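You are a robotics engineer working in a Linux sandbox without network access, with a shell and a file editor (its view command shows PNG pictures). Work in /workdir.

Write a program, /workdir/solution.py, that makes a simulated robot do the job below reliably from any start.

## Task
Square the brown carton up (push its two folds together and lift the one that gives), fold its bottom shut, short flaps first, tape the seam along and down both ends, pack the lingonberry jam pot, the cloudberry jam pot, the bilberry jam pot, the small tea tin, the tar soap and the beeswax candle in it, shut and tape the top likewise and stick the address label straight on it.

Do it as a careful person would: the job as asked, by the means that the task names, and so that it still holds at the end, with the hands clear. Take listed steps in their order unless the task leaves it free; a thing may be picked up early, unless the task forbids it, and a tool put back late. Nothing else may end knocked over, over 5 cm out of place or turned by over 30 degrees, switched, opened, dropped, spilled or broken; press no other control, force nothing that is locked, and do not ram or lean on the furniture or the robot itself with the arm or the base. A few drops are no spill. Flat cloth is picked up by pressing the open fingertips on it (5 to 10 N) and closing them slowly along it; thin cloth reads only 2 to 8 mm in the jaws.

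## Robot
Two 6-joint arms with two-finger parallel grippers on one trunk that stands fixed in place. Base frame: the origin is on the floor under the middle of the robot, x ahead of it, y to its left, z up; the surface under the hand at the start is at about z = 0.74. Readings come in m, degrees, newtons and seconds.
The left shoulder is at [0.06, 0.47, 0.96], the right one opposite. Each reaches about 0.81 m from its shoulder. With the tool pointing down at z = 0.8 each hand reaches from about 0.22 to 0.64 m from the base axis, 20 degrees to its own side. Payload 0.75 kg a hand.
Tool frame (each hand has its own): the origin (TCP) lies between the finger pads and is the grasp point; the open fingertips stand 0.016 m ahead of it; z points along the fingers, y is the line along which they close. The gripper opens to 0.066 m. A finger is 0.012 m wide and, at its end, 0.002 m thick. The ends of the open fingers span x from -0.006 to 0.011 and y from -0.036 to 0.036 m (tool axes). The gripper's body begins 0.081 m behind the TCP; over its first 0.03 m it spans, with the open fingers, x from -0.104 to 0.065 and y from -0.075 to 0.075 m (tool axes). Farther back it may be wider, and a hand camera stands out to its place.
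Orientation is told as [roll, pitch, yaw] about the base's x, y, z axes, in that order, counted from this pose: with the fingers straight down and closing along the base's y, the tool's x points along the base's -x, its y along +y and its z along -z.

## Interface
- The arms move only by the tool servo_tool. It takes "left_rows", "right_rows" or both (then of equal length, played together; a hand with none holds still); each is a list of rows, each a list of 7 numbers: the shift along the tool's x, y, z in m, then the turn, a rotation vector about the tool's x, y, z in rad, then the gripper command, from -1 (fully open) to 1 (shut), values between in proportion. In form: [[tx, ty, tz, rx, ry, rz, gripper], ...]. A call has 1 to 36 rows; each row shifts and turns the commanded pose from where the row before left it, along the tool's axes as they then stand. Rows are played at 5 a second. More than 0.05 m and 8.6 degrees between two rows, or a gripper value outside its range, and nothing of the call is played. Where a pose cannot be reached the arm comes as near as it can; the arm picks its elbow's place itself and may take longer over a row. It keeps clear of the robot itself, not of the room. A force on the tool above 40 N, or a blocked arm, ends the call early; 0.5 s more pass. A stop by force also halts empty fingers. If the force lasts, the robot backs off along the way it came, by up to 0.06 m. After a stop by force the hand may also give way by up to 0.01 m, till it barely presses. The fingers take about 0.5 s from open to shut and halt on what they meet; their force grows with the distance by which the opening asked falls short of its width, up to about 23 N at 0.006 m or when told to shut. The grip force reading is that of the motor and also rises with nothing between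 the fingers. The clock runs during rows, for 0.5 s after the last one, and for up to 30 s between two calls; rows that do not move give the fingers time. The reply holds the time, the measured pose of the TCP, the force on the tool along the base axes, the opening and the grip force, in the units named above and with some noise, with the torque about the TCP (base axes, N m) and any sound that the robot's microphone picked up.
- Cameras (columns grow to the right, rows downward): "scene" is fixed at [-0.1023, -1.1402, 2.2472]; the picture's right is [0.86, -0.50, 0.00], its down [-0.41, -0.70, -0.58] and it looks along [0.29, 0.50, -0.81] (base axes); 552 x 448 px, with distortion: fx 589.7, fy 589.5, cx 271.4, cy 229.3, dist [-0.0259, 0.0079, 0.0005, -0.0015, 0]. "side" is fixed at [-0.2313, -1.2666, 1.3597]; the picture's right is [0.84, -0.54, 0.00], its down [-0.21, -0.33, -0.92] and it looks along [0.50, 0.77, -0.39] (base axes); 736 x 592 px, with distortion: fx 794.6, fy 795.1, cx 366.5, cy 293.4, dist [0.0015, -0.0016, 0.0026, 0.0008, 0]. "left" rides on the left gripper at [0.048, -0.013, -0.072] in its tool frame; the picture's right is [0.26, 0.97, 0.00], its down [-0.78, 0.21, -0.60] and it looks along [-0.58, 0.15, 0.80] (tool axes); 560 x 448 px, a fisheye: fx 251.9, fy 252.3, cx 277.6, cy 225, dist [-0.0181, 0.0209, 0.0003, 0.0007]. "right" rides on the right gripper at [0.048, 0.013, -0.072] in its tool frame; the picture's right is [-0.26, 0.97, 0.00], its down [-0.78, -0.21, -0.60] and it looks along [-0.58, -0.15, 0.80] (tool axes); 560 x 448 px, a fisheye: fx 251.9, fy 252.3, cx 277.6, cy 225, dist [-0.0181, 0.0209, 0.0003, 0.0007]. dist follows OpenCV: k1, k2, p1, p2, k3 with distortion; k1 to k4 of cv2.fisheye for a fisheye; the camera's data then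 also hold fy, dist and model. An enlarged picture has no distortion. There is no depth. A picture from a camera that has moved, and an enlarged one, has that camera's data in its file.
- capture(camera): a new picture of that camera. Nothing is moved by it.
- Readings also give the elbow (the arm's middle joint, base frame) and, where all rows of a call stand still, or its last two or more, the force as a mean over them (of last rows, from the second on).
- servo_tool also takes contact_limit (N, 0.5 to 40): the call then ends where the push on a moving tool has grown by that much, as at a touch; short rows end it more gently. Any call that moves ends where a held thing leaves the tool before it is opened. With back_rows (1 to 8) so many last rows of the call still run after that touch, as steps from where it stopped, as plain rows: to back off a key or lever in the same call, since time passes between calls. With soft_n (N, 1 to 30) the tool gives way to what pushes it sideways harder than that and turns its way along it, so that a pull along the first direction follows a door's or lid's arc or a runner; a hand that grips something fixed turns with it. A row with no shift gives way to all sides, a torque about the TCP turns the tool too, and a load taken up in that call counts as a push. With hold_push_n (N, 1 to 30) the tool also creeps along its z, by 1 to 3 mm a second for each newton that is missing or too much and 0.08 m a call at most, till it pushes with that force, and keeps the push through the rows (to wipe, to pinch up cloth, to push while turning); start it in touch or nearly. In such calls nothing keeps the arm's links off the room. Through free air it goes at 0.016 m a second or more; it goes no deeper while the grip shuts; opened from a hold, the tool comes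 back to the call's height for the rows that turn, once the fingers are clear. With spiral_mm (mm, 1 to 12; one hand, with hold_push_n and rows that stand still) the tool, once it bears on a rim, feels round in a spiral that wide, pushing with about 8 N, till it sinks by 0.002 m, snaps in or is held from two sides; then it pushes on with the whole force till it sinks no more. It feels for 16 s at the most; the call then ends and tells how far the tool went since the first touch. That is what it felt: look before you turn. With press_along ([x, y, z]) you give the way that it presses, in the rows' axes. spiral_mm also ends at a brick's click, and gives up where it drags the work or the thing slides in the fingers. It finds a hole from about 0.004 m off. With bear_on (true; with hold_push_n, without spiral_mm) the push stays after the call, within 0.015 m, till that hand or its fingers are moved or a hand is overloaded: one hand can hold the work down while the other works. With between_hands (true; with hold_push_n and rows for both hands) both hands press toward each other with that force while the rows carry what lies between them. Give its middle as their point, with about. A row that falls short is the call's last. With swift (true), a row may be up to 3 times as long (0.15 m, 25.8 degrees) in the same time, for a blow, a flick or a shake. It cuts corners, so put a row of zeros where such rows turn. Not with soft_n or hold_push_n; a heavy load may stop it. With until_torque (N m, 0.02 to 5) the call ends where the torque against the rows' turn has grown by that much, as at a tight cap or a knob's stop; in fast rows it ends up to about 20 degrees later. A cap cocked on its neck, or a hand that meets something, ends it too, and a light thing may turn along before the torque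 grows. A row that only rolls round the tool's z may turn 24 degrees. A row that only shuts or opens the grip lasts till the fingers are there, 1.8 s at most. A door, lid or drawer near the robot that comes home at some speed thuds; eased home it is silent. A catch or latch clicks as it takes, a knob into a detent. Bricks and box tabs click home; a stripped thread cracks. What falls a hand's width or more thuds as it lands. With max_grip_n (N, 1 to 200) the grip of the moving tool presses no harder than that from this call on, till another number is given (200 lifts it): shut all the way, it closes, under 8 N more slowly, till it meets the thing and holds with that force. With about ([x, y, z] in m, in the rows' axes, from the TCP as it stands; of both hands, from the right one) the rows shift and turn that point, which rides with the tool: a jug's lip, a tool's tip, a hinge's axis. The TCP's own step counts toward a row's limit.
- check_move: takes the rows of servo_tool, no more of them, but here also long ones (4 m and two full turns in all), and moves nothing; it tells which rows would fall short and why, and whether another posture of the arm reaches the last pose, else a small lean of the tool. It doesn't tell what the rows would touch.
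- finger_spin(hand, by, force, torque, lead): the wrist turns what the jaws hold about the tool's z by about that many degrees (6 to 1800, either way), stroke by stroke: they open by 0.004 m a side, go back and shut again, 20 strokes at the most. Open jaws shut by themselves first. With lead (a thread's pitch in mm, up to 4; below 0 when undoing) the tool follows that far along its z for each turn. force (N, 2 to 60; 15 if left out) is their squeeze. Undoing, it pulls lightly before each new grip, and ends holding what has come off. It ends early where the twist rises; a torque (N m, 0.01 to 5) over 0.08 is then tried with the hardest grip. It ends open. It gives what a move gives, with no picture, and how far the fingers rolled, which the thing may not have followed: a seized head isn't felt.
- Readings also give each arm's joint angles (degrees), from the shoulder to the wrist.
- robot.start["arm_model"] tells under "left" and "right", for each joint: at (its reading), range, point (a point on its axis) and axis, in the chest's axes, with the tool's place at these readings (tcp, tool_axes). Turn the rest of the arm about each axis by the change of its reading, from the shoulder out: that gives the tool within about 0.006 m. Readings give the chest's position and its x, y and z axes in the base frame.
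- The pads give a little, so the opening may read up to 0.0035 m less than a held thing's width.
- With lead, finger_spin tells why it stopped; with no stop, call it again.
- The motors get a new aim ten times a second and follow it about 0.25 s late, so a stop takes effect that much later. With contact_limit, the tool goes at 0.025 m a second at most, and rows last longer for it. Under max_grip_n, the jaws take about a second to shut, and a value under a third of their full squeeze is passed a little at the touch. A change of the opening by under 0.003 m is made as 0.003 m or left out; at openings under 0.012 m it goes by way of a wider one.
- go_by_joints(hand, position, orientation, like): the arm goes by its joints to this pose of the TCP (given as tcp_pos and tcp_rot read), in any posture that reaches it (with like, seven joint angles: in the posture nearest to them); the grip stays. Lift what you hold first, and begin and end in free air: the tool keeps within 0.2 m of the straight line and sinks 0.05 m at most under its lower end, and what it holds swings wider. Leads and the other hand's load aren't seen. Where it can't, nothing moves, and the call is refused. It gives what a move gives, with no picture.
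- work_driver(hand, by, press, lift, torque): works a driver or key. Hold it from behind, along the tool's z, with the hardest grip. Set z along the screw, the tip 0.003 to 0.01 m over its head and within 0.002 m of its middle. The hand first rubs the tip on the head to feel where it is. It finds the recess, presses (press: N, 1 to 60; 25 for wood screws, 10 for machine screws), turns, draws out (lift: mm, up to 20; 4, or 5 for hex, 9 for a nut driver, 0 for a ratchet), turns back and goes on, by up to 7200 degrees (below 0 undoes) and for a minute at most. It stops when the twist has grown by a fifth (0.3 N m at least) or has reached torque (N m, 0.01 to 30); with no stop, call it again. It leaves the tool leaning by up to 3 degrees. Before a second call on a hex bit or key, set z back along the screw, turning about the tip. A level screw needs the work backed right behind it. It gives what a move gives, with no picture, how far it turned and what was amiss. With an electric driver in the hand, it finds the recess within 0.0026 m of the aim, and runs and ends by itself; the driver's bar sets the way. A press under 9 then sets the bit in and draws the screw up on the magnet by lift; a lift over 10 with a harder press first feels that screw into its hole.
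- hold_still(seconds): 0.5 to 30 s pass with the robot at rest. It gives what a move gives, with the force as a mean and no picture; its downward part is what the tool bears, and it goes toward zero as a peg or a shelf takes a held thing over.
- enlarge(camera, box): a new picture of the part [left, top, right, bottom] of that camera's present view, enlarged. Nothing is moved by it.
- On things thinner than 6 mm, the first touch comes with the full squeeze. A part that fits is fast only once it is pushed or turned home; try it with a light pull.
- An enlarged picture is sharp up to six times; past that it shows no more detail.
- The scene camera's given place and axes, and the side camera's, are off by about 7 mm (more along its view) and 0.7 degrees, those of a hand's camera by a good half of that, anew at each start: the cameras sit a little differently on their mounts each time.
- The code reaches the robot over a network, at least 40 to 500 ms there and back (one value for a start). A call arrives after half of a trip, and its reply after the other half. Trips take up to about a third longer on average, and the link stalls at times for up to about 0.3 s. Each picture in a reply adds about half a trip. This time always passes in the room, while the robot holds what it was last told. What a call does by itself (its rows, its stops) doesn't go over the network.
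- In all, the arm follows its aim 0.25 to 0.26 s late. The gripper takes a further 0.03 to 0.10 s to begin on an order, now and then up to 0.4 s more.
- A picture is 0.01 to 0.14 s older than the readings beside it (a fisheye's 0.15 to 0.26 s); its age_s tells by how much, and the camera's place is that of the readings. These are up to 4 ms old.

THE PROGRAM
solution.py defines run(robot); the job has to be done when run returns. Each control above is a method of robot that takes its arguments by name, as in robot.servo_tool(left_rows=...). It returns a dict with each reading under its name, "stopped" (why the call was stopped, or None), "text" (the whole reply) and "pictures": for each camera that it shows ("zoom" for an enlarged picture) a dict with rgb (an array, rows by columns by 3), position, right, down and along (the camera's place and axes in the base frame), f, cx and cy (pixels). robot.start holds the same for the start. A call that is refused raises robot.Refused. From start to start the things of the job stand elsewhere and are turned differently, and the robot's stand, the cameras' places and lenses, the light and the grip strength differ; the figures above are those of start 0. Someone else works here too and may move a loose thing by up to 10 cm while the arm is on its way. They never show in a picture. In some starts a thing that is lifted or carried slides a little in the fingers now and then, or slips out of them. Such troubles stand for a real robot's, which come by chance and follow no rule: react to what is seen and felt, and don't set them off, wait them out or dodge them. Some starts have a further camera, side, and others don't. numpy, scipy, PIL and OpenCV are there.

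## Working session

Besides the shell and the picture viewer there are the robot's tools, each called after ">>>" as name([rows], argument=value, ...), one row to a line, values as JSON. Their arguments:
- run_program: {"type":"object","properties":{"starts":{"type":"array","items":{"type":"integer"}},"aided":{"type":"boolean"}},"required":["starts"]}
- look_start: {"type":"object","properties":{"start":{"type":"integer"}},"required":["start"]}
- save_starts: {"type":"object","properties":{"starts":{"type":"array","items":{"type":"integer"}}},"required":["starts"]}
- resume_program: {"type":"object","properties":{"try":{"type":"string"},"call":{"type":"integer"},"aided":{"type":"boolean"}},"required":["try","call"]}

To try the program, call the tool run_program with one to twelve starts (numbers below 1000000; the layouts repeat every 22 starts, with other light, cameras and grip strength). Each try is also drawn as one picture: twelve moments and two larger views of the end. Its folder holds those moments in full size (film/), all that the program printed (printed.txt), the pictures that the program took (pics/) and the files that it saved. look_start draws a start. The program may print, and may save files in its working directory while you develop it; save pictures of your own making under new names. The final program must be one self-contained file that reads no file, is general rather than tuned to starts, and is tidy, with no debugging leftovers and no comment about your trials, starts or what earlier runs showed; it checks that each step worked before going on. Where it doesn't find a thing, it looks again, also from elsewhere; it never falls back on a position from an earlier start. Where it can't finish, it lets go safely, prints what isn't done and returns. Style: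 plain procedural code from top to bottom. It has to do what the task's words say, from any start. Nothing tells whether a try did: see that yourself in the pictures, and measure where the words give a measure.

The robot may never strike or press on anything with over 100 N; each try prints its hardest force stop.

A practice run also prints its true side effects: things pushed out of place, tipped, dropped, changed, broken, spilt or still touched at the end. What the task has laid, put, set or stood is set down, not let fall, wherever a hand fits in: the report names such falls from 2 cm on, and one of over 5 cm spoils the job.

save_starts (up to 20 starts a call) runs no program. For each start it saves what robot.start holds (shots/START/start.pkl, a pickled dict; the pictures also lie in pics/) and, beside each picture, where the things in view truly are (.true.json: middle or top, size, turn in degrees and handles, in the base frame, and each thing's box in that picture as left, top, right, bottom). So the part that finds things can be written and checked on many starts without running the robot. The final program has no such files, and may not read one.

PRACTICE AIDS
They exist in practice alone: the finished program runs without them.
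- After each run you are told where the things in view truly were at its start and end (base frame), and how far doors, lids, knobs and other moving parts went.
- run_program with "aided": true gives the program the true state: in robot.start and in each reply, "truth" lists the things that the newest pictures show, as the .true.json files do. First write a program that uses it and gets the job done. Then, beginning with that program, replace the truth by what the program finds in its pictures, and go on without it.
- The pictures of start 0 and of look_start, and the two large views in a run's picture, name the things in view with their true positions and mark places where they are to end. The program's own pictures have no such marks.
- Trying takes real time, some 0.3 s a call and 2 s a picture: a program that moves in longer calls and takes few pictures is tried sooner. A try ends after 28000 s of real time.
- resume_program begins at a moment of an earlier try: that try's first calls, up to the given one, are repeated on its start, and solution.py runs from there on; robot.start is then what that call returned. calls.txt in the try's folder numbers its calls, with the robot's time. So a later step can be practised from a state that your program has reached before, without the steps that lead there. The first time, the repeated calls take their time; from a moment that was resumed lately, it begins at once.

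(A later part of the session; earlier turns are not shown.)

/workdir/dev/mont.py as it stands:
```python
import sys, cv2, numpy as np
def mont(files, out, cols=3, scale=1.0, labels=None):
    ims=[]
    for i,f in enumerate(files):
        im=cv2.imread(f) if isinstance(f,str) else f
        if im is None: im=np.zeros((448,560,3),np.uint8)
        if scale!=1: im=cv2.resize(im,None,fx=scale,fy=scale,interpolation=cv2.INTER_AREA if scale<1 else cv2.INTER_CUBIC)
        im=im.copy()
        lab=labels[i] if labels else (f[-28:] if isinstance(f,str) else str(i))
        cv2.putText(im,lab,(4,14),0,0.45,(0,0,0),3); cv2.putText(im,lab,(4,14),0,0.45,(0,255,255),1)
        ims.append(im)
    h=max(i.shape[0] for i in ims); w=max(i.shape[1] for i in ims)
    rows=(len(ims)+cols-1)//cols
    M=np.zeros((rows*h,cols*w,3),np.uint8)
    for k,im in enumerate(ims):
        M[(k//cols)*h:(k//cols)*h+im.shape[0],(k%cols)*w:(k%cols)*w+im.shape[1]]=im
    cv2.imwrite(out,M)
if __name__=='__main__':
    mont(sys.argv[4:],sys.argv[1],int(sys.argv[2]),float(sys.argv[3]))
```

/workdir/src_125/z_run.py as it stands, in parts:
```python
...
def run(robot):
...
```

```bash
cd /workdir && python3 dev/mont.py /tmp/m.png 3 0.9 runs/125_start163/pics/{256,258,267,408,410,412}_right.png && cat src/e_tape.py
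```

```text
# ---------------------------------------------------------------- taping

GUN_GRIP, GUN_ROLLER = vec(-0.054, -0.0175, -0.008), vec(0.1455, -0.0535, -0.031)  # in the gun's axes, from its middle
GUN_HEIGHT = 0.029
GUN_IN_HAND = pointing(0, 52, 180)  # the gun swivels in the fingers till its handle rests on the gripper


def gun_grasp(pitch, twist=0):
    middle, az = S['gun']
    return middle + GUN_HEIGHT * Z + turn(Z, az) @ GUN_GRIP, pointing(az + twist, pitch, 180)


def easiest_gun_path(pitch):
    """The way down to the gun's handle, turned as little as the wrist allows."""
    grips = [gun_grasp(pitch, twist) for twist in (0, -2, 2, -4, 4, -6, 6, -8, 8)]
    paths = [[in_reach('right', raised(grip, 0.16)), raised(grip, 0.08), grip] for grip in grips]
    return max(paths, key=lambda path: min(best_posture('right', path)[0], 1))


def holding_gun():
    return S['grip']['right'] == SHUT and 0.014 < gap('right') < 0.03


def gun_has_slid():
    """A handle that has slid through the fingers looks narrower to the hand's camera. The gun then hangs askew."""
    view = look('right')
    width = np.median((view['tint'][120:200, 200:420, 0] > 0.8).sum(axis=1)) / view['f']
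    log('   handle', width)
    return width < 0.255


def take_gun(home=None):
    """Bring the gun beside the box. Should it slip, it is taken anew, and later put back where it lay first."""
    for attempt in range(7):
        path = easiest_gun_path(85)
        travel('right', (*path[0], OPEN), *path[1:])
        if not still_there('right', 'gun'):
            continue
        home, grasp = home or S['gun'], easiest_gun_path(85)[2]
        go('right', raised(grasp, 0.05))
        trim('right')
        if go('right', grasp, speed=0.08):
            set_grip('right', SHUT, rest=5)
        if holding_gun() and go('right', in_reach('right', raised(grasp, 0.1)), speed=0.05, rest=0):
            go('right', in_reach('right', raised(grasp, 0.24), 0.565), speed=0.1)
        if not holding_gun():
            go('right', (*in_reach('right', raised(grasp, 0.16)), OPEN), rest=5)
            continue
        S['gun'], S['cant'] = home, 0
        swing_gun(roller_pose(0.06, -0.2, 0.08, 10))
        if S['gun in hand']:
            if attempt > 2 or not gun_has_slid():
                return
            put_gun_back()
    raise GiveUp('the tape gun could not be taken')


def swing_gun(pose):
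    """Carry the gun to a pose by turning the wrist's joints evenly, which keeps the gun hanging."""
    for _ in range(3):
        start, q0 = S['aim']['right'], joints('right')
        q1 = min(postures('right', *pose[:2])[1], key=lambda q: abs(q[4] - q0[4]))
        w0, w1 = (p - WRIST_TO_TCP * R[:, 2] for p, R, *_ in (start, pose))
        ways = []
        for s in np.linspace(0.1, 0.9, 9):
            w, q = w0 + s * (w1 - w0), q0 + s * (q1 - q0)
            R = pose_of('right', np.r_[postures('right', w - WRIST_TO_TCP * Z, STRAIGHT_DOWN)[1][0][:3], q[3:]])[1]
            ways.append((w + WRIST_TO_TCP * R[:, 2], R))
        arrived = holding_gun() and go('right', *ways, pose, speed=0.15, rate=32)
        S['gun in hand'] = holding_gun()
        if not S['gun in hand']:
            S['gun'] = vec(*tool('right')[0][:2], TABLE) + 0.04 * X, S['gun'][1]
        if arrived or not S['gun in hand']:
            return
    raise GiveUp('the tape gun could not be carried')


def put_gun_back():
    home, path = S['gun'], easiest_gun_path(75)
    swing_gun(in_reach('right', raised(path[2], 0.22), 0.565))
    if not S['gun in hand']:
        take_gun(home)
        return put_gun_back()
    go('right', path[1], speed=0.08)
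    trim('right', free=Z)
    go('right', raised(path[2], 0.01), speed=0.05)
    set_grip('right', OPEN)
    lift_off('right', 0.15)
    S['gun in hand'] = False


def roller_pose(along, across, up, lean):
    """The hand's pose that has the roller's middle at a place over the seam, with the gun leaning back by lean."""
    c, az = S['box']
    e, f = axes_of(az)
    x, y = sloping(e, lean - 90), sloping(e, lean)
    G = turn(e, S['cant']) @ np.c_[x, y, np.cross(x, y)]
    roller = c + along * e + across * f + (S['crease'] + 0.002 + up) * Z
    return roller + G @ (GUN_GRIP - GUN_ROLLER), G @ GUN_IN_HAND


def roller_place():
    """Where the readings put the roller: along the seam, left of it and over the lid."""
    (p, R), (c, az) = tool('right'), S['box']
    return (p + R @ GUN_IN_HAND.T @ (GUN_ROLLER - GUN_GRIP) - c - (S['crease'] + 0.002) * Z) @ turn(Z, az)


def settle_gun(pose, times=2, speed=0.05):
    for _ in range(times):
        if go('right', pose, speed=speed, rate=20):
            trim('right')


def ripped():
    """Whether tape was heard to come off the roll since the last asking. It comes in lengths of about 2 cm."""
    before, S['rips'] = S['rips'], S['heard'].count('rip')
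    return S['rips'] > before


def wall_pose(side, out, across, up, lean):
    """The roller at an end wall. Pushed on the far one, the gun tips and swivels in the fingers, and the hand turns against that."""
    pose = roller_pose(side * (LONG + out), across, up, lean)
    p, R = roller_pose(LONG + out, across, up, lean + min(out, 0) / 0.004)
    return pose if side < 0 else (vec(*p[:2], pose[0][2]), turn(Z, -9) @ R)


def press_on_wall(side, left, up, lean, steps):
    """Push the roller against an end wall, left of the seam, and draw it to the right till the tape takes.

    The gun gives, so the push goes on till the hand lags or the handle pries at the fingers. Gives the place to go on from."""
    e, lags, touched = heading(S['box'][1]), [], 0
    settle_gun(wall_pose(side, 0.036, left, up, lean))
    free_bias, free_gap = S['bias']['right'].copy(), gap('right')
    peek_roller()
    ripped()
    for out in np.arange(0.024, -0.06, -0.005):
        stopped = not go('right', wall_pose(side, out, left, up, lean), speed=0.03)
        if ripped():
            return out, left - 0.002, up
        lags.append(side * (tool('right')[0] - S['aim']['right'][0]) @ e)
        pried = gap('right') > free_gap + 0.0012
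        touched += bool(touched or pried or lags[-1] > min(lags) + 0.0035)
        if stopped or pried or (touched > steps and lags[-1] > min(lags) + 0.014) or (not touched and out < -0.028 - side * 0.006):
            break
        trim('right', free=e, gain=0.6)
    peek_roller()
    for across in left - 0.007 * np.arange(1, 7) if touched and not stopped else ():
        stopped = not go('right', wall_pose(side, out, across, up, lean), speed=0.03)
        if ripped():
            return out, across - 0.008, up
        if stopped:
            break
        S['bias']['right'][2] += 0.8 * (S['aim']['right'][0] - tool('right')[0])[2]
    peek_roller()
    S['bias']['right'] = free_bias
    go('right', wall_pose(side, 0.04, roller_place()[1], up, lean), speed=0.05)
    return None


def touch_wall(side, left, up, lean, tries):
    """Make the tape take on an end wall. A gun that has swivelled in the fingers has its roller farther right than it reads."""
    lifts = (0, 0, 0, 0.008, 0.008, 0.02, 0.02) if side > 0 else (0, 0.008, 0.008, 0.004, 0, -0.016, -0.016)
    for farther, lift, steps in zip((0, 0.032, 0.06, 0.004, 0.036, 0.004, 0.05), lifts[:tries], (5, 6, 6, 7, 7, 7, 7)):
        place = holding_gun() and press_on_wall(side, left + farther, up + lift, lean, steps)
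        peek_roller()
        log('wall', side, bool(place), lean, farther)
        if place:
            return place
    return None


def roll_on_wall(side, place, to, lean, enough=None):
    """Roll up or down an end wall, till enough lengths of tape have come. Gives the heights where they came and the place reached."""
    (out, across, up), taken = place, []
    for height in np.linspace(up, to, math.ceil(abs(to - up) / 0.005) + 1)[1:]:
        place = out, across, height
        if not go('right', wall_pose(side, out - 0.004 - 0.1 * max(height - up, 0), across, height, lean), speed=0.03):
            break
        taken += [height] * ripped()
        log('   wall roll', round(height * 1000), round(gap('right') * 1000, 1))
        if len(taken) == enough:
            break
        trim('right', free=heading(S['box'][1]), gain=0.6)
    peek_roller()
    return taken, place


def tape_wall(side, left, up, lean):
    """Lay a tail of the tape, about 5 cm long: up the far wall or down the near one. Tells whether the strip is whole so far."""
    place = touch_wall(side, left, up, lean, 7)
    if not place:
        raise GiveUp('the tape does not take on an end wall')
    if side < 0:
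        whole = 'snap' not in S['heard']
        taken, place = roll_on_wall(side, place, place[2] - 0.038, lean, enough=2)
        return whole and bool(taken or touch_wall(side, place[1] + 0.012, up - 0.015, lean, 2))
    _, place = roll_on_wall(side, place, -0.053, lean, enough=1)
    taken, place = roll_on_wall(side, place, -0.004, lean)
    return max(taken, default=-1) > -0.026 or bool(touch_wall(side, place[1] + 0.012, -0.014, lean, 2))


def find_seam(along, left, push):
    """Press the roller on the lid, left of the seam, and draw it to the right till the tape takes.

    Pressed and drawn to the left, the gun would swivel in the fingers."""
    f = heading(S['box'][1] + 90)
    for onward, farther in ((0, 0), (0.005, 0.025), (0.02, 0.005), (0.012, 0.05), (0.032, 0.025)):
        settle_gun(roller_pose(along - onward, left + farther, 0.03, 10))
        ripped()
        press_down('right', push, 0 * Z, rest=10)
        peek_roller()
        sunk = min(roller_place()[2] - 0.008, -0.002)
        for _ in range(11 if holding_gun() else 0):
            press_down('right', push, -0.005 * f)
            if ripped():
                log('   top found', _, (roller_place() * 1000).round())
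                return
            if roller_place()[2] < sunk:  # it has rolled over the box's end
                along *= 0.78
                break
        let_up('right', 0.03)
    raise GiveUp('the tape does not take on the seam')


def roll_along(to, push):
    """Roll over the lid with a steady push till the tape has taken at to, or the roller drops off the near end.

    Where the tape doesn't take, the seam is sought anew. Gives the roller's height on the lid as it reads."""
    e = heading(S['box'][1])
    for _ in range(6):
        press_down('right', push, 0 * Z, rest=6)
        along, left, level = roller_place()
        taken, track = along, [1, along]
        while along > (taken - 0.032 if taken > -0.074 else -0.135):
            press_down('right', push, -0.012 * e, speed=0.04)
            along, across, up = roller_place()
            taken, left = (along, across) if ripped() else (taken, left)
            log('   top at', (roller_place() * 1000).round())
            track.append(along)
            if taken < to or along > track[-3] - 0.008 or (along < -0.085 and up < level - 0.007):
                break
            trim('right', free=e, gain=0.4)
        if taken < max(to + 0.012, -0.074):
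            return level
        peek_roller()
        let_up('right', 0.03)
        find_seam(max(taken - 0.025, -0.096), left + 0.02, push)
    raise GiveUp('the tape does not take all along the seam')


def cut_tape():
    """Tip the gun forward on the near wall till its blade cuts, and draw it away."""
    wall, across, up = roller_place()
    for off in (0.007, 0.001, -0.005):
        go('right', *[roller_pose(wall - off - out, across, up - 0.012, lean) for lean, out in ((45, 0), (32, 0), (24, 0.002), (16, 0.001))],
           roller_pose(wall - 0.04, across, -0.03, 25), speed=0.04, rate=15)
        go('right', roller_pose(wall - 0.04, across, 0.07, 15), speed=0.06, rate=20)
        log('cut', S['heard'][-4:])
        if S['heard'].rfind('snap') > S['heard'].rfind('rip'):
            return
        go('right', roller_pose(wall - 0.04, across, up - 0.012, 45), speed=0.06, rate=20)
    raise GiveUp('the tape is not cut')


def shows_tape(height):
    """Look whether there is tape over the box's middle at that height."""
    c, az = S['box']
    view = look_at('right', c + height / 2 * Z, az + 45, 60, 0.34)
    points = c + height * Z + grid(np.arange(-0.06, 0.061, 0.01), np.arange(-0.06, 0.061, 0.005)) @ axes_of(az)
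    return pixels(in_sight(view, 'orange'), project(view, points)).mean() > 0.12


def lay_strip():
    """Tape up the far wall, along the seam and down the near wall. Tells whether the strip went on whole."""
    height = S['crease']
    S.update(heard='', rips=0, cant=0)
    lean = next(a for a in range(8, 60) if postures('right', *wall_pose(1, 0.02, 0, -0.02, a))[0] < 0.563)
    go('right', wall_pose(1, 0.02, -0.04, 0.07, lean + 8))
    settle_gun(wall_pose(1, 0.036, 0.011, 0.04, lean + 6), times=1, speed=0.1)
    far = tape_wall(1, 0.011, -0.034, lean)
    wall, across, _ = roller_place()
    log('wall at', wall - LONG, across)
    go('right', roller_pose(wall + 0.012, across, 0.004, 15), roller_pose(wall + 0.006, across, 0.034, 12), speed=0.04, rate=15)
    find_seam(0.075, across + 0.008, 4)
    peek_roller()
    roll_along(0.032, 4)
    move_hold(height, -0.04, -0.052)
    level = roll_along(-0.103, 3)
    peek_roller()
    across = roller_place()[1]
    let_up('right', 0.055)
    move_hold(height, -0.015, 0.005)
    go('right', roller_pose(-0.125, across, 0.04, 10), speed=0.05)
    S['cant'] = -8  # keeps the wrist from straightening during the cut
    settle_gun(wall_pose(-1, 0.036, across + 0.012, 0.03, 61), times=1)
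    near = tape_wall(-1, across + 0.012, 1.3 * np.clip(level, 0.002, 0.02) - 0.027, 61)
    cut_tape()
    log('strip', far, near, S['heard'].count('snap'))
    return far and near


def tape_seam():
    """Tape the flaps while the left hand keeps them down. A strip with a gap gets another over it."""
    height = S['crease']
    take_gun()
    if not lay_strip():
        go('right', roller_pose(-0.05, -0.2, 0.07, 10))
        move_hold(height, HOLD, 0.02)
        lay_strip()
    let_up('left', 0.08)
    shift('left', 0.05 * Z + 0.1 * heading(S['box'][1] + 90))
    go('right', roller_pose(-0.05, -0.2, 0.07, 10))
    put_gun_back()
    find_box(**ALL_SHUT)
    if max(S['flaps']['left'], S['flaps']['right']) < 65 or not shows_tape(height):
        raise GiveUp('the tape does not hold the flaps down')
```

View /tmp/m.png

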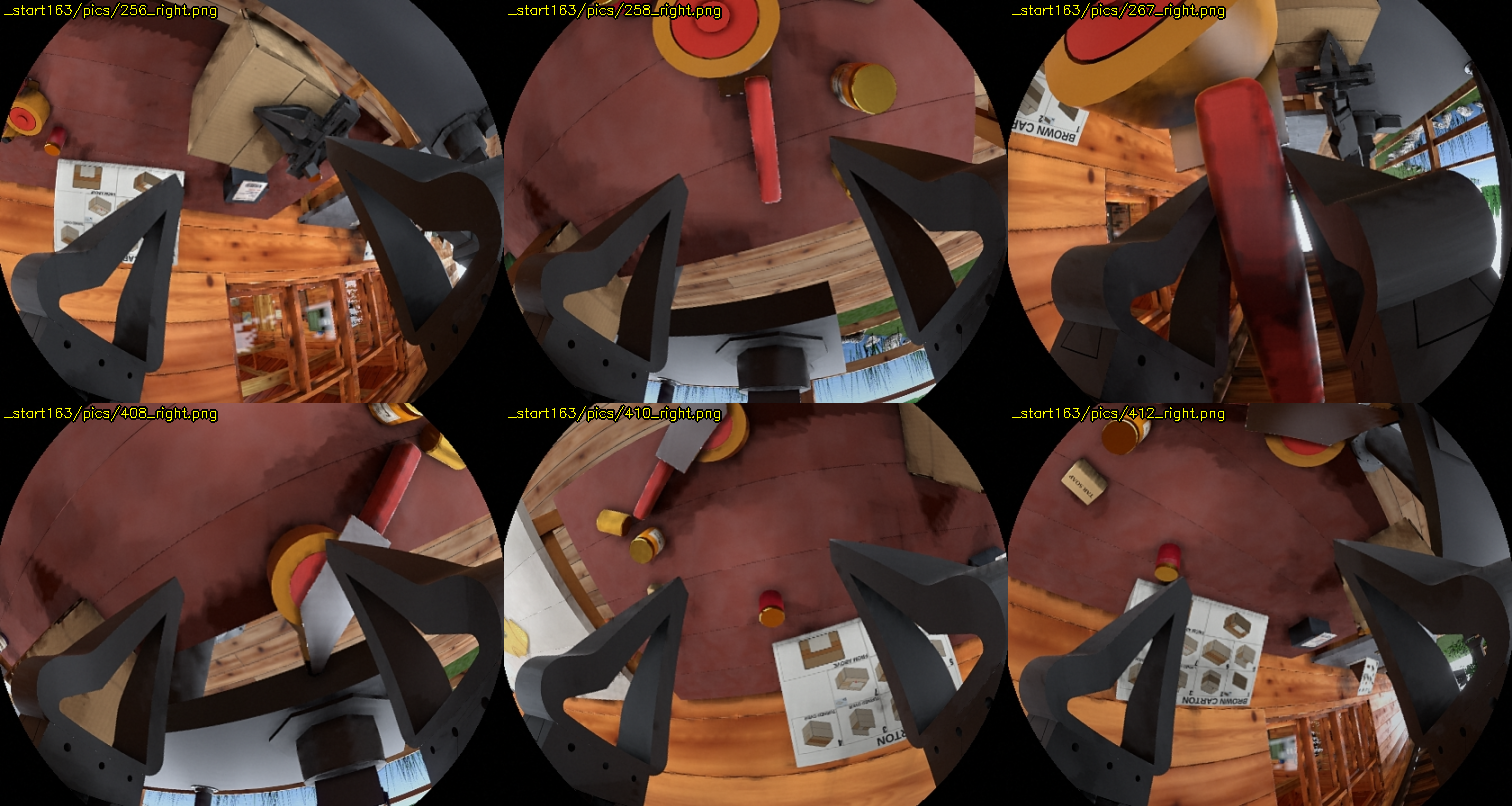

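```bash
cd /workdir && python3 - <<'E'
from PIL import Image
import glob
for s in (154,164):
    f=sorted(glob.glob(f'runs/125_start{s}/film/*'))
    print(f[-1], Image.open(f[-1]).size)
    print(sorted(glob.glob(f'runs/125_start{s}/pics/*.png'), key=lambda p:int(p.split('/')[-1].split('_')[0]))[-6:])
E
cat src/g_label.py
```

```text
runs/125_start154/film/11_1586s.png (640, 400)
['runs/125_start154/pics/896_left.png', 'runs/125_start154/pics/898_right.png', 'runs/125_start154/pics/903_right.png', 'runs/125_start154/pics/905_right.png', 'runs/125_start154/pics/909_right.png', 'runs/125_start154/pics/935_right.png']
runs/125_start164/film/11_1672s.png (640, 400)
['runs/125_start164/pics/852_left.png', 'runs/125_start164/pics/854_right.png', 'runs/125_start164/pics/860_right.png', 'runs/125_start164/pics/862_right.png', 'runs/125_start164/pics/866_right.png', 'runs/125_start164/pics/891_right.png']
# ---------------------------------------------------------------- labelling

LABEL_END, LABEL_HEIGHT, LABEL_HOLD = 0.057, 0.075, 0.013  # half its length, its height on the feeder, how deep it is pinched


def label_pose(point, az, hold, opening):
    """The fingertips at a point, one above the other, for a label that runs toward az."""
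    pitch, swivel, roll = hold
    R = pointing(az, pitch, roll) @ turn(Y, swivel)
    return point - R @ vec(0.002, 0, 0.016), R, grip_for(opening)


def peeling_path(hold):
    middle, az = S['label']
    steps = ((-0.04, 0.1, 0.04), (-0.02, 0.0, 0.04), (LABEL_HOLD, 0.0, 0.04), (LABEL_HOLD + 0.001, 0.012, 0),
             (-0.005, 0.032, 0), (-0.04, 0.07, 0), (-0.06, 0.15, 0))
    return [label_pose(middle + (along - LABEL_END) * heading(az) + (LABEL_HEIGHT + up) * Z, az, hold, opening) for along, up, opening in steps]


def laying_path(hold, c, az):
    """The label's free end touches the lid first; the fingers then come down on an arc about it."""
    steps = ((-0.02, 0.13), (-0.02, 0.075), (-0.028, 0.048), (-0.036, 0.028), (LABEL_HOLD - LABEL_END, 0.012))
    return [label_pose(c + along * heading(az) + (LOW + up) * Z, az, hold, 0) for along, up in steps]


def plan_label(c, az):
    """The hand and its hold that can both peel the label off its feeder and lay it on a box at that place."""
    blocks, rated = fixtures() + [box_block(c, az)], []
    for hand in HANDS:
        for hold in ((pitch, swivel, roll) for pitch in (30, 38) for swivel in (0, 20, -20, 35, -35) for roll in (90, -90)):
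            peel, lay = peeling_path(hold), laying_path(hold, c, az)
            room = min([room_for(pose, blocks[4:]) for pose in peel] + [room_for(pose, blocks[:-1]) for pose in lay])
            easy = best_posture(hand, peel + lay)[0] if room > 0.012 else 0
            if easy > 2:
                rated.append((min(room, 0.025) + 0.001 * min(easy, 12) - 0.0002 * (hold[0] + abs(hold[1])), hand, hold))
    return max(rated)[1:] if rated else None


def labelling_place():
    """A place to the box's right or ahead of it where the label can be laid on it, even if the pushes miss a little."""
    c = S['box'][0]
    for slack in (0.015, 0.005):
        for ahead, y in grid((0, 0.025, 0.045, 0.065), (-0.265, -0.24, -0.215)):
            goal = vec(c[0] + ahead, y if y < c[1] - 0.015 else c[1], TABLE)
            room = clearance(goal + grid((-LONG, LONG), (-SHORT, 0, SHORT), [0]), fixtures()).min()
            if room > 0.015 and all(plan_label(goal + slack * miss, 0) for miss in (-X - Y, Y - X, 0 * X)):
                return goal
    raise GiveUp('the label is out of reach')


def push_box(hand, way, half, length, pitches):
    """Push the shut box squarely by the wall that is half away from its middle."""
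    c, d = S['box'][0], heading(way)
    first, last = c - (half + 0.028) * d + 0.06 * Z, c + (length - half) * d + 0.06 * Z
    points = (first + 0.11 * Z, first, last, last - 0.025 * d, last - 0.025 * d + 0.13 * Z)
    paths = [[tip_at(point, pointing(way, pitch)) for point in points] for pitch in pitches]
    path = max(paths, key=lambda ways: min(best_posture(hand, ways)[0], 5))
    log('push box', hand, c, length)
    park('left' if hand == 'right' else 'right')
    travel(hand, *path)
    go(hand, path[1], speed=0.1)
    trim(hand)
    go(hand, path[2], speed=0.06)
    go(hand, *path[3:])
    S['box'] = (c + length * d, 0.0)


def push_box_aside():
    ahead, left, _ = labelling_place() - S['box'][0]
    if left:
        push_box('left', -90, SHORT, -left, [35])
    if ahead:
        push_box('right', 0, LONG, ahead, [72, 80, 88])
    find_box()


def press_label():
    """Dab the label down with both fingertips, from end to end."""
    c, az = S['box']
    plans = [(hand, [tip_at(c + along * heading(az) + (LOW + 0.02) * Z, pointing(az + way, pitch), grip_for(0.04))
                     for along in (0.042, 0.014, -0.014, -0.042)])
             for hand in HANDS for way, pitch in ((0, 90), (180, 90), (0, 75))]
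    hand, dabs = max(plans, key=lambda plan: min(best_posture(*plan)[0], 15))
    park('left' if hand == 'right' else 'right')
    travel(hand, raised(dabs[0], 0.08), *dabs)
    for dab in dabs:
        go(hand, dab, speed=0.1)
        trim(hand)
        go(hand, raised(dab, -0.02 - 0.008), speed=0.04, rest=3)
        go(hand, raised(dab, 0.015), speed=0.1, rest=0)
    peek_label()
    lift_off(hand)


def label_on_feeder(hand):
    """Whether the label is seen where it was. From the side, its place along its length is not sure."""
    middle, az = S['label']
    state, support = locate([look(hand)], 'label', S['label'], 0.015, 5)
    log('   label on feeder', state, support)
    along, across, _ = np.abs((place_of(state)[0] - middle) @ turn(Z, az))
    return support > 0.6 and along < 0.028 and across < 0.012


def peel_label():
    """Pinch the label's free end and peel it off the feeder. Gives the hand and its hold."""
    deeper = 0
    for _ in range(10):
        plan = plan_label(*S['box'])
        log('label plan', plan)
        if plan is None:
            push_box_aside()
            continue
        hand, hold = plan
        park('left' if hand == 'right' else 'right')
        travel(hand, *peeling_path(hold), *laying_path(hold, *S['box']))
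        if not still_there(hand, 'label'):
            continue
        peel = [(p + deeper * heading(S['label'][1]), *rest) for p, *rest in peeling_path(hold)]
        go(hand, peel[1])
        trim(hand)
        if label_on_feeder(hand):
            go(hand, peel[1], peel[2], speed=0.04)
            go(hand, peel[3], rest=6)  # rising as they shut, the slanted fingers bend the stiff end up
            log('   pinched', gap(hand))
            if gap(hand) > 0.0075:  # the feeder's lip is in the fingers too
                deeper -= 0.006
                go(hand, peel[2], rest=5)
            elif go(hand, *peel[4:], speed=0.05) and not label_on_feeder(hand):
                return hand, hold
            else:
                deeper += 0.005
                continue
        go(hand, peel[1], peel[0], speed=0.06)
    raise GiveUp('the label does not come off its feeder')


def stick_label():
    hand, hold = peel_label()
    lay = laying_path(hold, *S['box'])
    go(hand, *lay[:2], speed=0.1)
    trim(hand)
    peek_label(hand)
    go(hand, *lay[2:], speed=0.03)
    press_down(hand, 3, 0 * Z, rest=7)
    peek_label(hand)
    p, R = S['aim'][hand]
    go(hand, (p + 0.006 * Z, R, grip_for(0.012)), rest=4)
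    shift(hand, 0.004 * Z - 0.045 * heading(S['box'][1]), speed=0.03)
    lift_off(hand)
    press_label()
    c, az = S['box']
    state, support = locate([look_at('right', c + LOW * Z, az, 80, 0.2)], 'stuck', (c, az), 0.04, 15)
    log('   stuck', state, support)
    if support < 0.5:
        raise GiveUp('the label is not seen on the lid')
    if abs(state[2] - az) > 10:
        raise GiveUp('the label sits askew')
```

View /workdir/runs/125_start164/film.png

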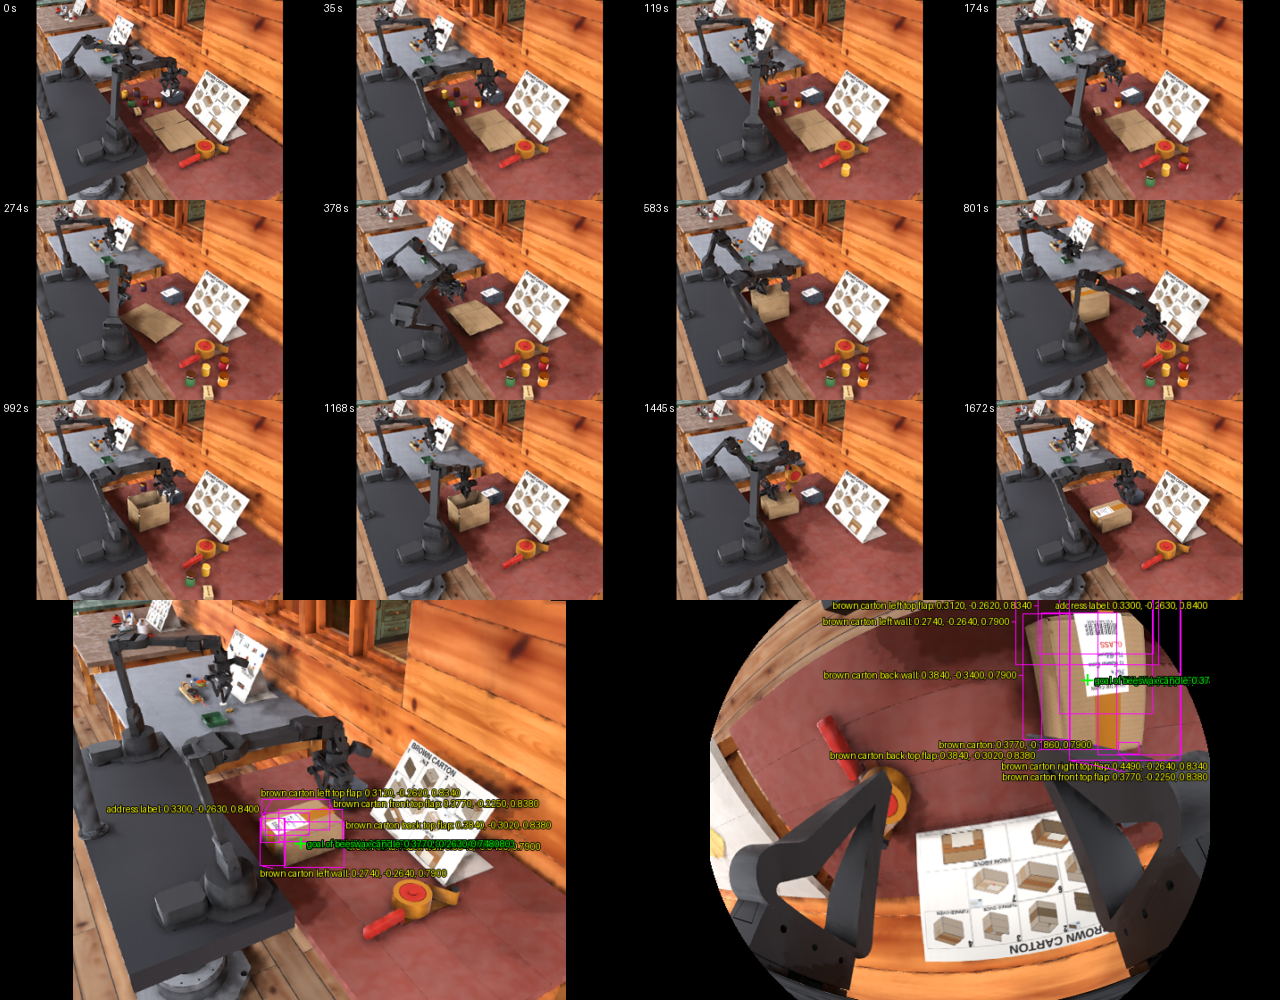

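```bash
cd /workdir && python3 - <<'E'
import glob,subprocess
fs=[]
for s in (154,155,156,157,158,159,160,161,162,164):
    p=sorted(glob.glob(f'runs/125_start{s}/pics/*.png'), key=lambda p:int(p.split('/')[-1].split('_')[0]))
    fs.append(p[-1])
p=sorted(glob.glob(f'runs/125_start164/pics/*.png'), key=lambda p:int(p.split('/')[-1].split('_')[0]))
fs+=p[-3:-1]
subprocess.run(['python3','dev/mont.py','/tmp/m.png','4','0.75']+fs)
E
tail -42 runs/125_start164/calls.txt | tr '\n' ';'
```

```text
790 1592.3 s servo_tool;791 1595.3 s go_by_joints;792 1595.6 s capture;793 1597.4 s go_by_joints;794 1597.6 s capture;795 1602.2 s go_by_joints;796 1608.2 s servo_tool;797 1610.9 s go_by_joints;798 1612.5 s servo_tool;799 1612.7 s capture;800 1614.7 s servo_tool;801 1614.9 s capture;802 1617.5 s servo_tool;803 1619.7 s servo_tool;804 1624.3 s servo_tool;805 1624.5 s capture;806 1628.3 s servo_tool;807 1632.3 s servo_tool;808 1634.6 s servo_tool;809 1636.4 s servo_tool;810 1638.9 s servo_tool;811 1640.7 s servo_tool;812 1642.2 s servo_tool;813 1643.4 s servo_tool;814 1645.5 s go_by_joints;815 1647.4 s servo_tool;816 1649.6 s servo_tool;817 1650.9 s servo_tool;818 1652.3 s servo_tool;819 1654.3 s servo_tool;820 1655.6 s servo_tool;821 1657.0 s servo_tool;822 1659.1 s servo_tool;823 1660.5 s servo_tool;824 1661.9 s servo_tool;825 1664.0 s servo_tool;826 1665.4 s servo_tool;827 1667.1 s servo_tool;828 1668.3 s servo_tool;829 1669.3 s go_by_joints;830 1669.6 s capture;831 1671.6 s go_by_joints;
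```

View /tmp/m.png

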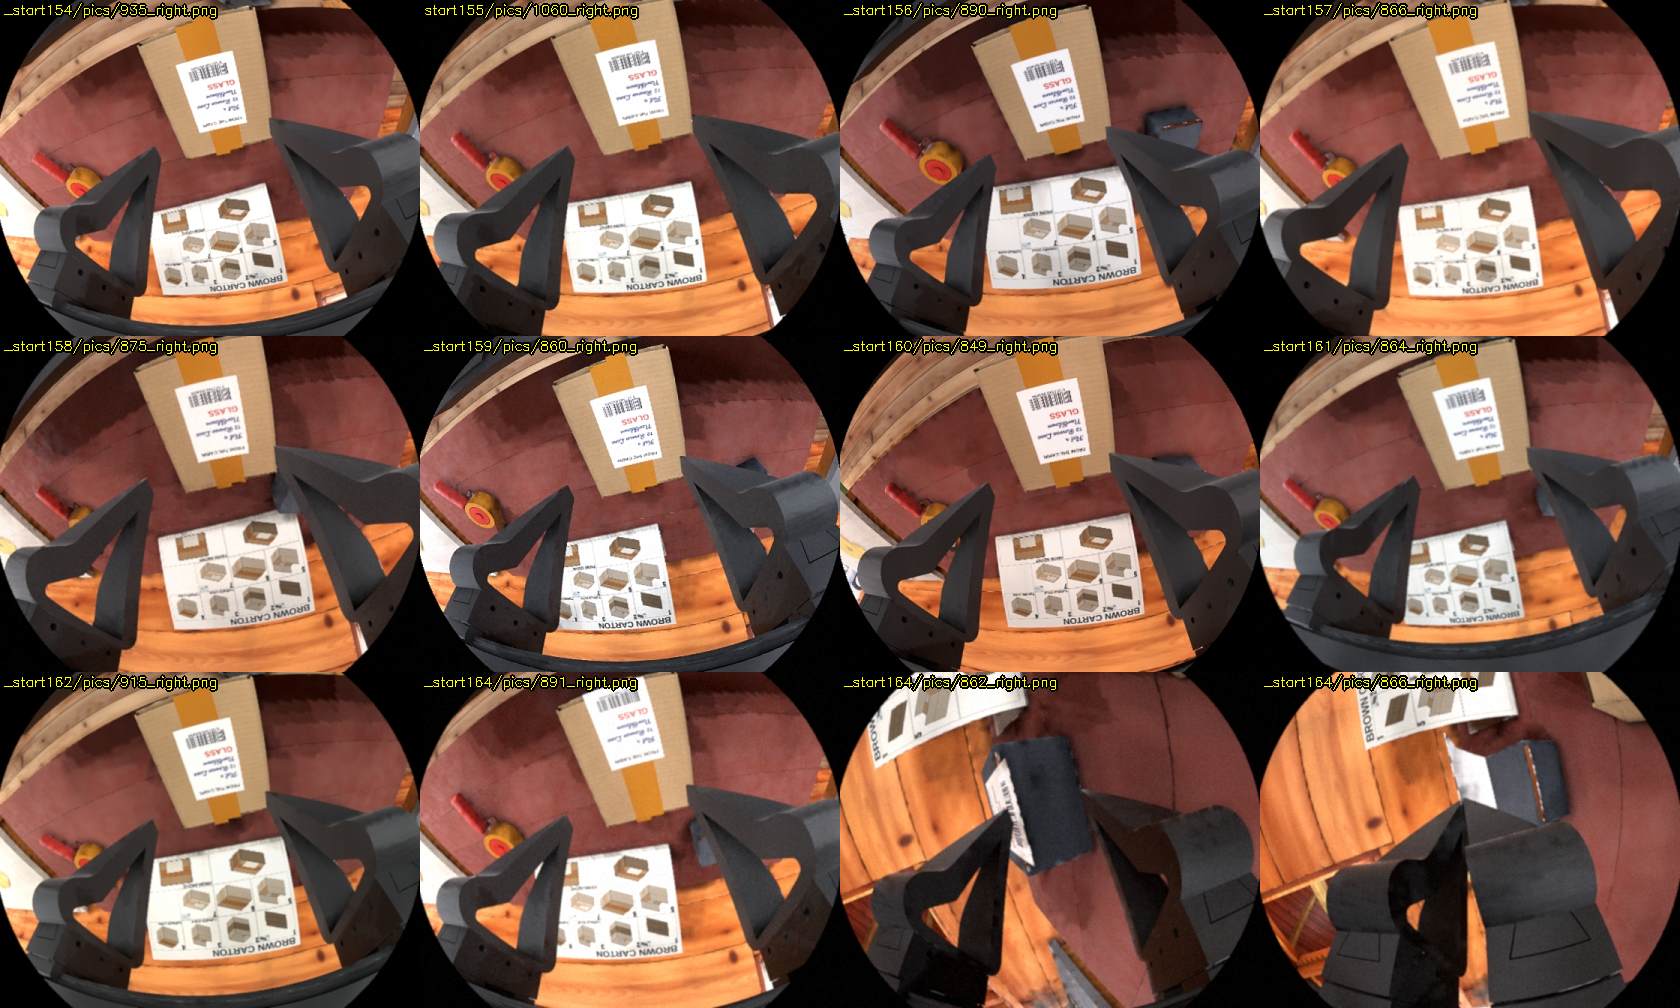

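```bash
cd /workdir && cat dev/mk.py && cat dev/ALL && ls dev | tr '\n' ' ' && cat src/z_run.py
```

```text
# mk.py 'stage;stage' [run call] : builds solution.py = src/*.py + dev/aid.py + dev/x.py ; mk.py final : src only, dev calls stripped
import sys,glob,os,re,pickle,json
src='\n\n'.join(open(f).read() for f in sorted(glob.glob('/workdir/src/*.py')))
if sys.argv[1]!='final':
    res=None
    if len(sys.argv)>2:
        d,=glob.glob(f'/workdir/runs/{sys.argv[2] if chr(95) in sys.argv[2] else sys.argv[2]+chr(42)}'); n=int(sys.argv[3])
        k=max(k for k in (int(f.split('_')[-1][:-3]) for f in glob.glob(d+'/state_*.pk')) if k<=n); s,dev=pickle.load(open(f'{d}/state_{k}.pk','rb'))
        if k<n:
            P=[(int(os.path.basename(f).split('_')[0][1:]),f) for f in glob.glob(d+'/p[0-9]*.json')]; P=sorted(p for p in P if k<p[0]<=n+int(os.environ.get('AHEAD',0)))
            if P: s.update({a:pickle.loads(bytes.fromhex(b)) for a,b in json.load(open(P[-1][1]))['S'].items()})
            dev['n']=n; dev['sync']=True
        res=pickle.dumps((s,dev)); print(d,k,n)
    src+=open('/workdir/dev/aid.py').read()+'\n'+open('/workdir/dev/x.py').read()+open('/workdir/dev/exp.py').read()+f"\nSTAGES={sys.argv[1].split(';')!r}\nRESUME={res!r}\nPEEK={os.environ.get('PEEK','')!r}\n"
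else:
    src=re.sub(r'(?m)^ *(log|peek\w*)\(.*\)\n','',src)
open(os.environ.get('OUT','/workdir/solution.py'),'w').write(src)
survey;clear_work_area;square_up;stand_up;shut_flaps;tape_seam;turn_over;pack;shut_top;tape_seam;stick_labelALL SV_087_start1.pk SV_089_start11.pk SV_089_start14.pk SV_089_start5.pk SV_089_start9.pk SV_092_start0.pk SV_092_start15.pk SV_092_start18.pk SV_092_start2.pk SV_092_start20.pk SV_092_start3.pk SV_092_start5.pk SV_092_start7.pk SV_093_start26.pk SV_093_start28.pk SV_093_start30.pk SV_093_start32.pk SV_093_start34.pk SV_093_start35.pk SV_094_start38.pk SV_094_start39.pk SV_094_start41.pk SV_094_start43.pk S_084_start11.pk S_084_start13.pk S_084_start14.pk S_084_start9.pk S_085_start1.pk S_085_start14.pk S_085_start20.pk S_085_start8.pk aid.py bc.py boxcases.py build.py c3.pk cal.py cal2.py cal3.py cal4.py carve.py cases.py col.py coll.py dims.py dims2.py dry.py dry_old.py dryall.sh dryx.py e.py e_close.py e_flip.py e_hold.py e_overfold.py e_short.py e_stand.py e_tip2.py ed.py er.sh exp.py exp_calib.py fg.py final_098.py fl.py fl.sh flaps.py fw.py geo.py gunfit.py guns.json last.sh lg.sh lib.py mk.py mont.py nw.py nw2.py off.py ov.py peaks.pk pop.py rl.py sb.py scan.py scene_0.pk scene_1.pk scene_10.pk scene_11.pk scene_12.pk scene_13.pk scene_14.pk scene_15.pk scene_16.pk scene_17.pk scene_18.pk scene_19.pk scene_2.pk scene_20.pk scene_21.pk scene_3.pk scene_4.pk scene_5.pk scene_6.pk scene_7.pk scene_8.pk scene_9.pk see0.py src.py st.py sum.sh sv.py t1.py t10.py t11.py t12.py t13.py t14.py t15.py t16.py t17.py t18.py t19.py t2.py t20.py t21.py t22.py t23.py t24.py t25.py t3.py t4.py t5.py t6.py t7.py t8.py t9.py tab.py tab2.py tb.py tbc.py theta.pk tp.py tp.sh ts.py tv.py tv.sh x.py x_truth.py # ----------------------------------------------------------------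 the job

def let_go():
    """Take the hands off the work, put the gun back and park them."""
    for hand in HANDS:
        if tool(hand)[0][2] < 1:
            if not (hand == 'right' and S.get('gun in hand')):
                set_grip(hand, OPEN)
            lift_off(hand, 0.12)
    if S.get('gun in hand') and holding_gun():
        go('right', roller_pose(-0.05, -0.2, 0.07, 10))
        put_gun_back()
    for hand in HANDS:
        park(hand)


def shut_top():
    S['box place'] = S['top place']
    park('left')
    splay_flaps(['left', 'right'])  # so that the short ones pass between them
    find_box()
    shut_flaps()


def run(robot):
    begin(robot)
    steps = [('finding the things', survey), ('making room', clear_work_area), ('squaring the carton up', square_up),
             ('standing it up', stand_up), ('folding its bottom shut', shut_flaps), ('taping its bottom', tape_seam),
             ('turning it over', turn_over), ('packing it', pack), ('folding its top shut', shut_top),
             ('taping its top', tape_seam), ('labelling it', stick_label)]
    try:
        while steps:
            steps[0][1]()
            del steps[0]
        print('The box is packed, taped and labelled.')
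    except (GiveUp, robot.Refused) as trouble:
        print(f'Stopped: {trouble}. Not done: ' + ', '.join(name for name, _ in steps) + '.')
    try:
        let_go()
    except (GiveUp, robot.Refused) as trouble:
        print(f'The hands could not be parked: {trouble}.')
```

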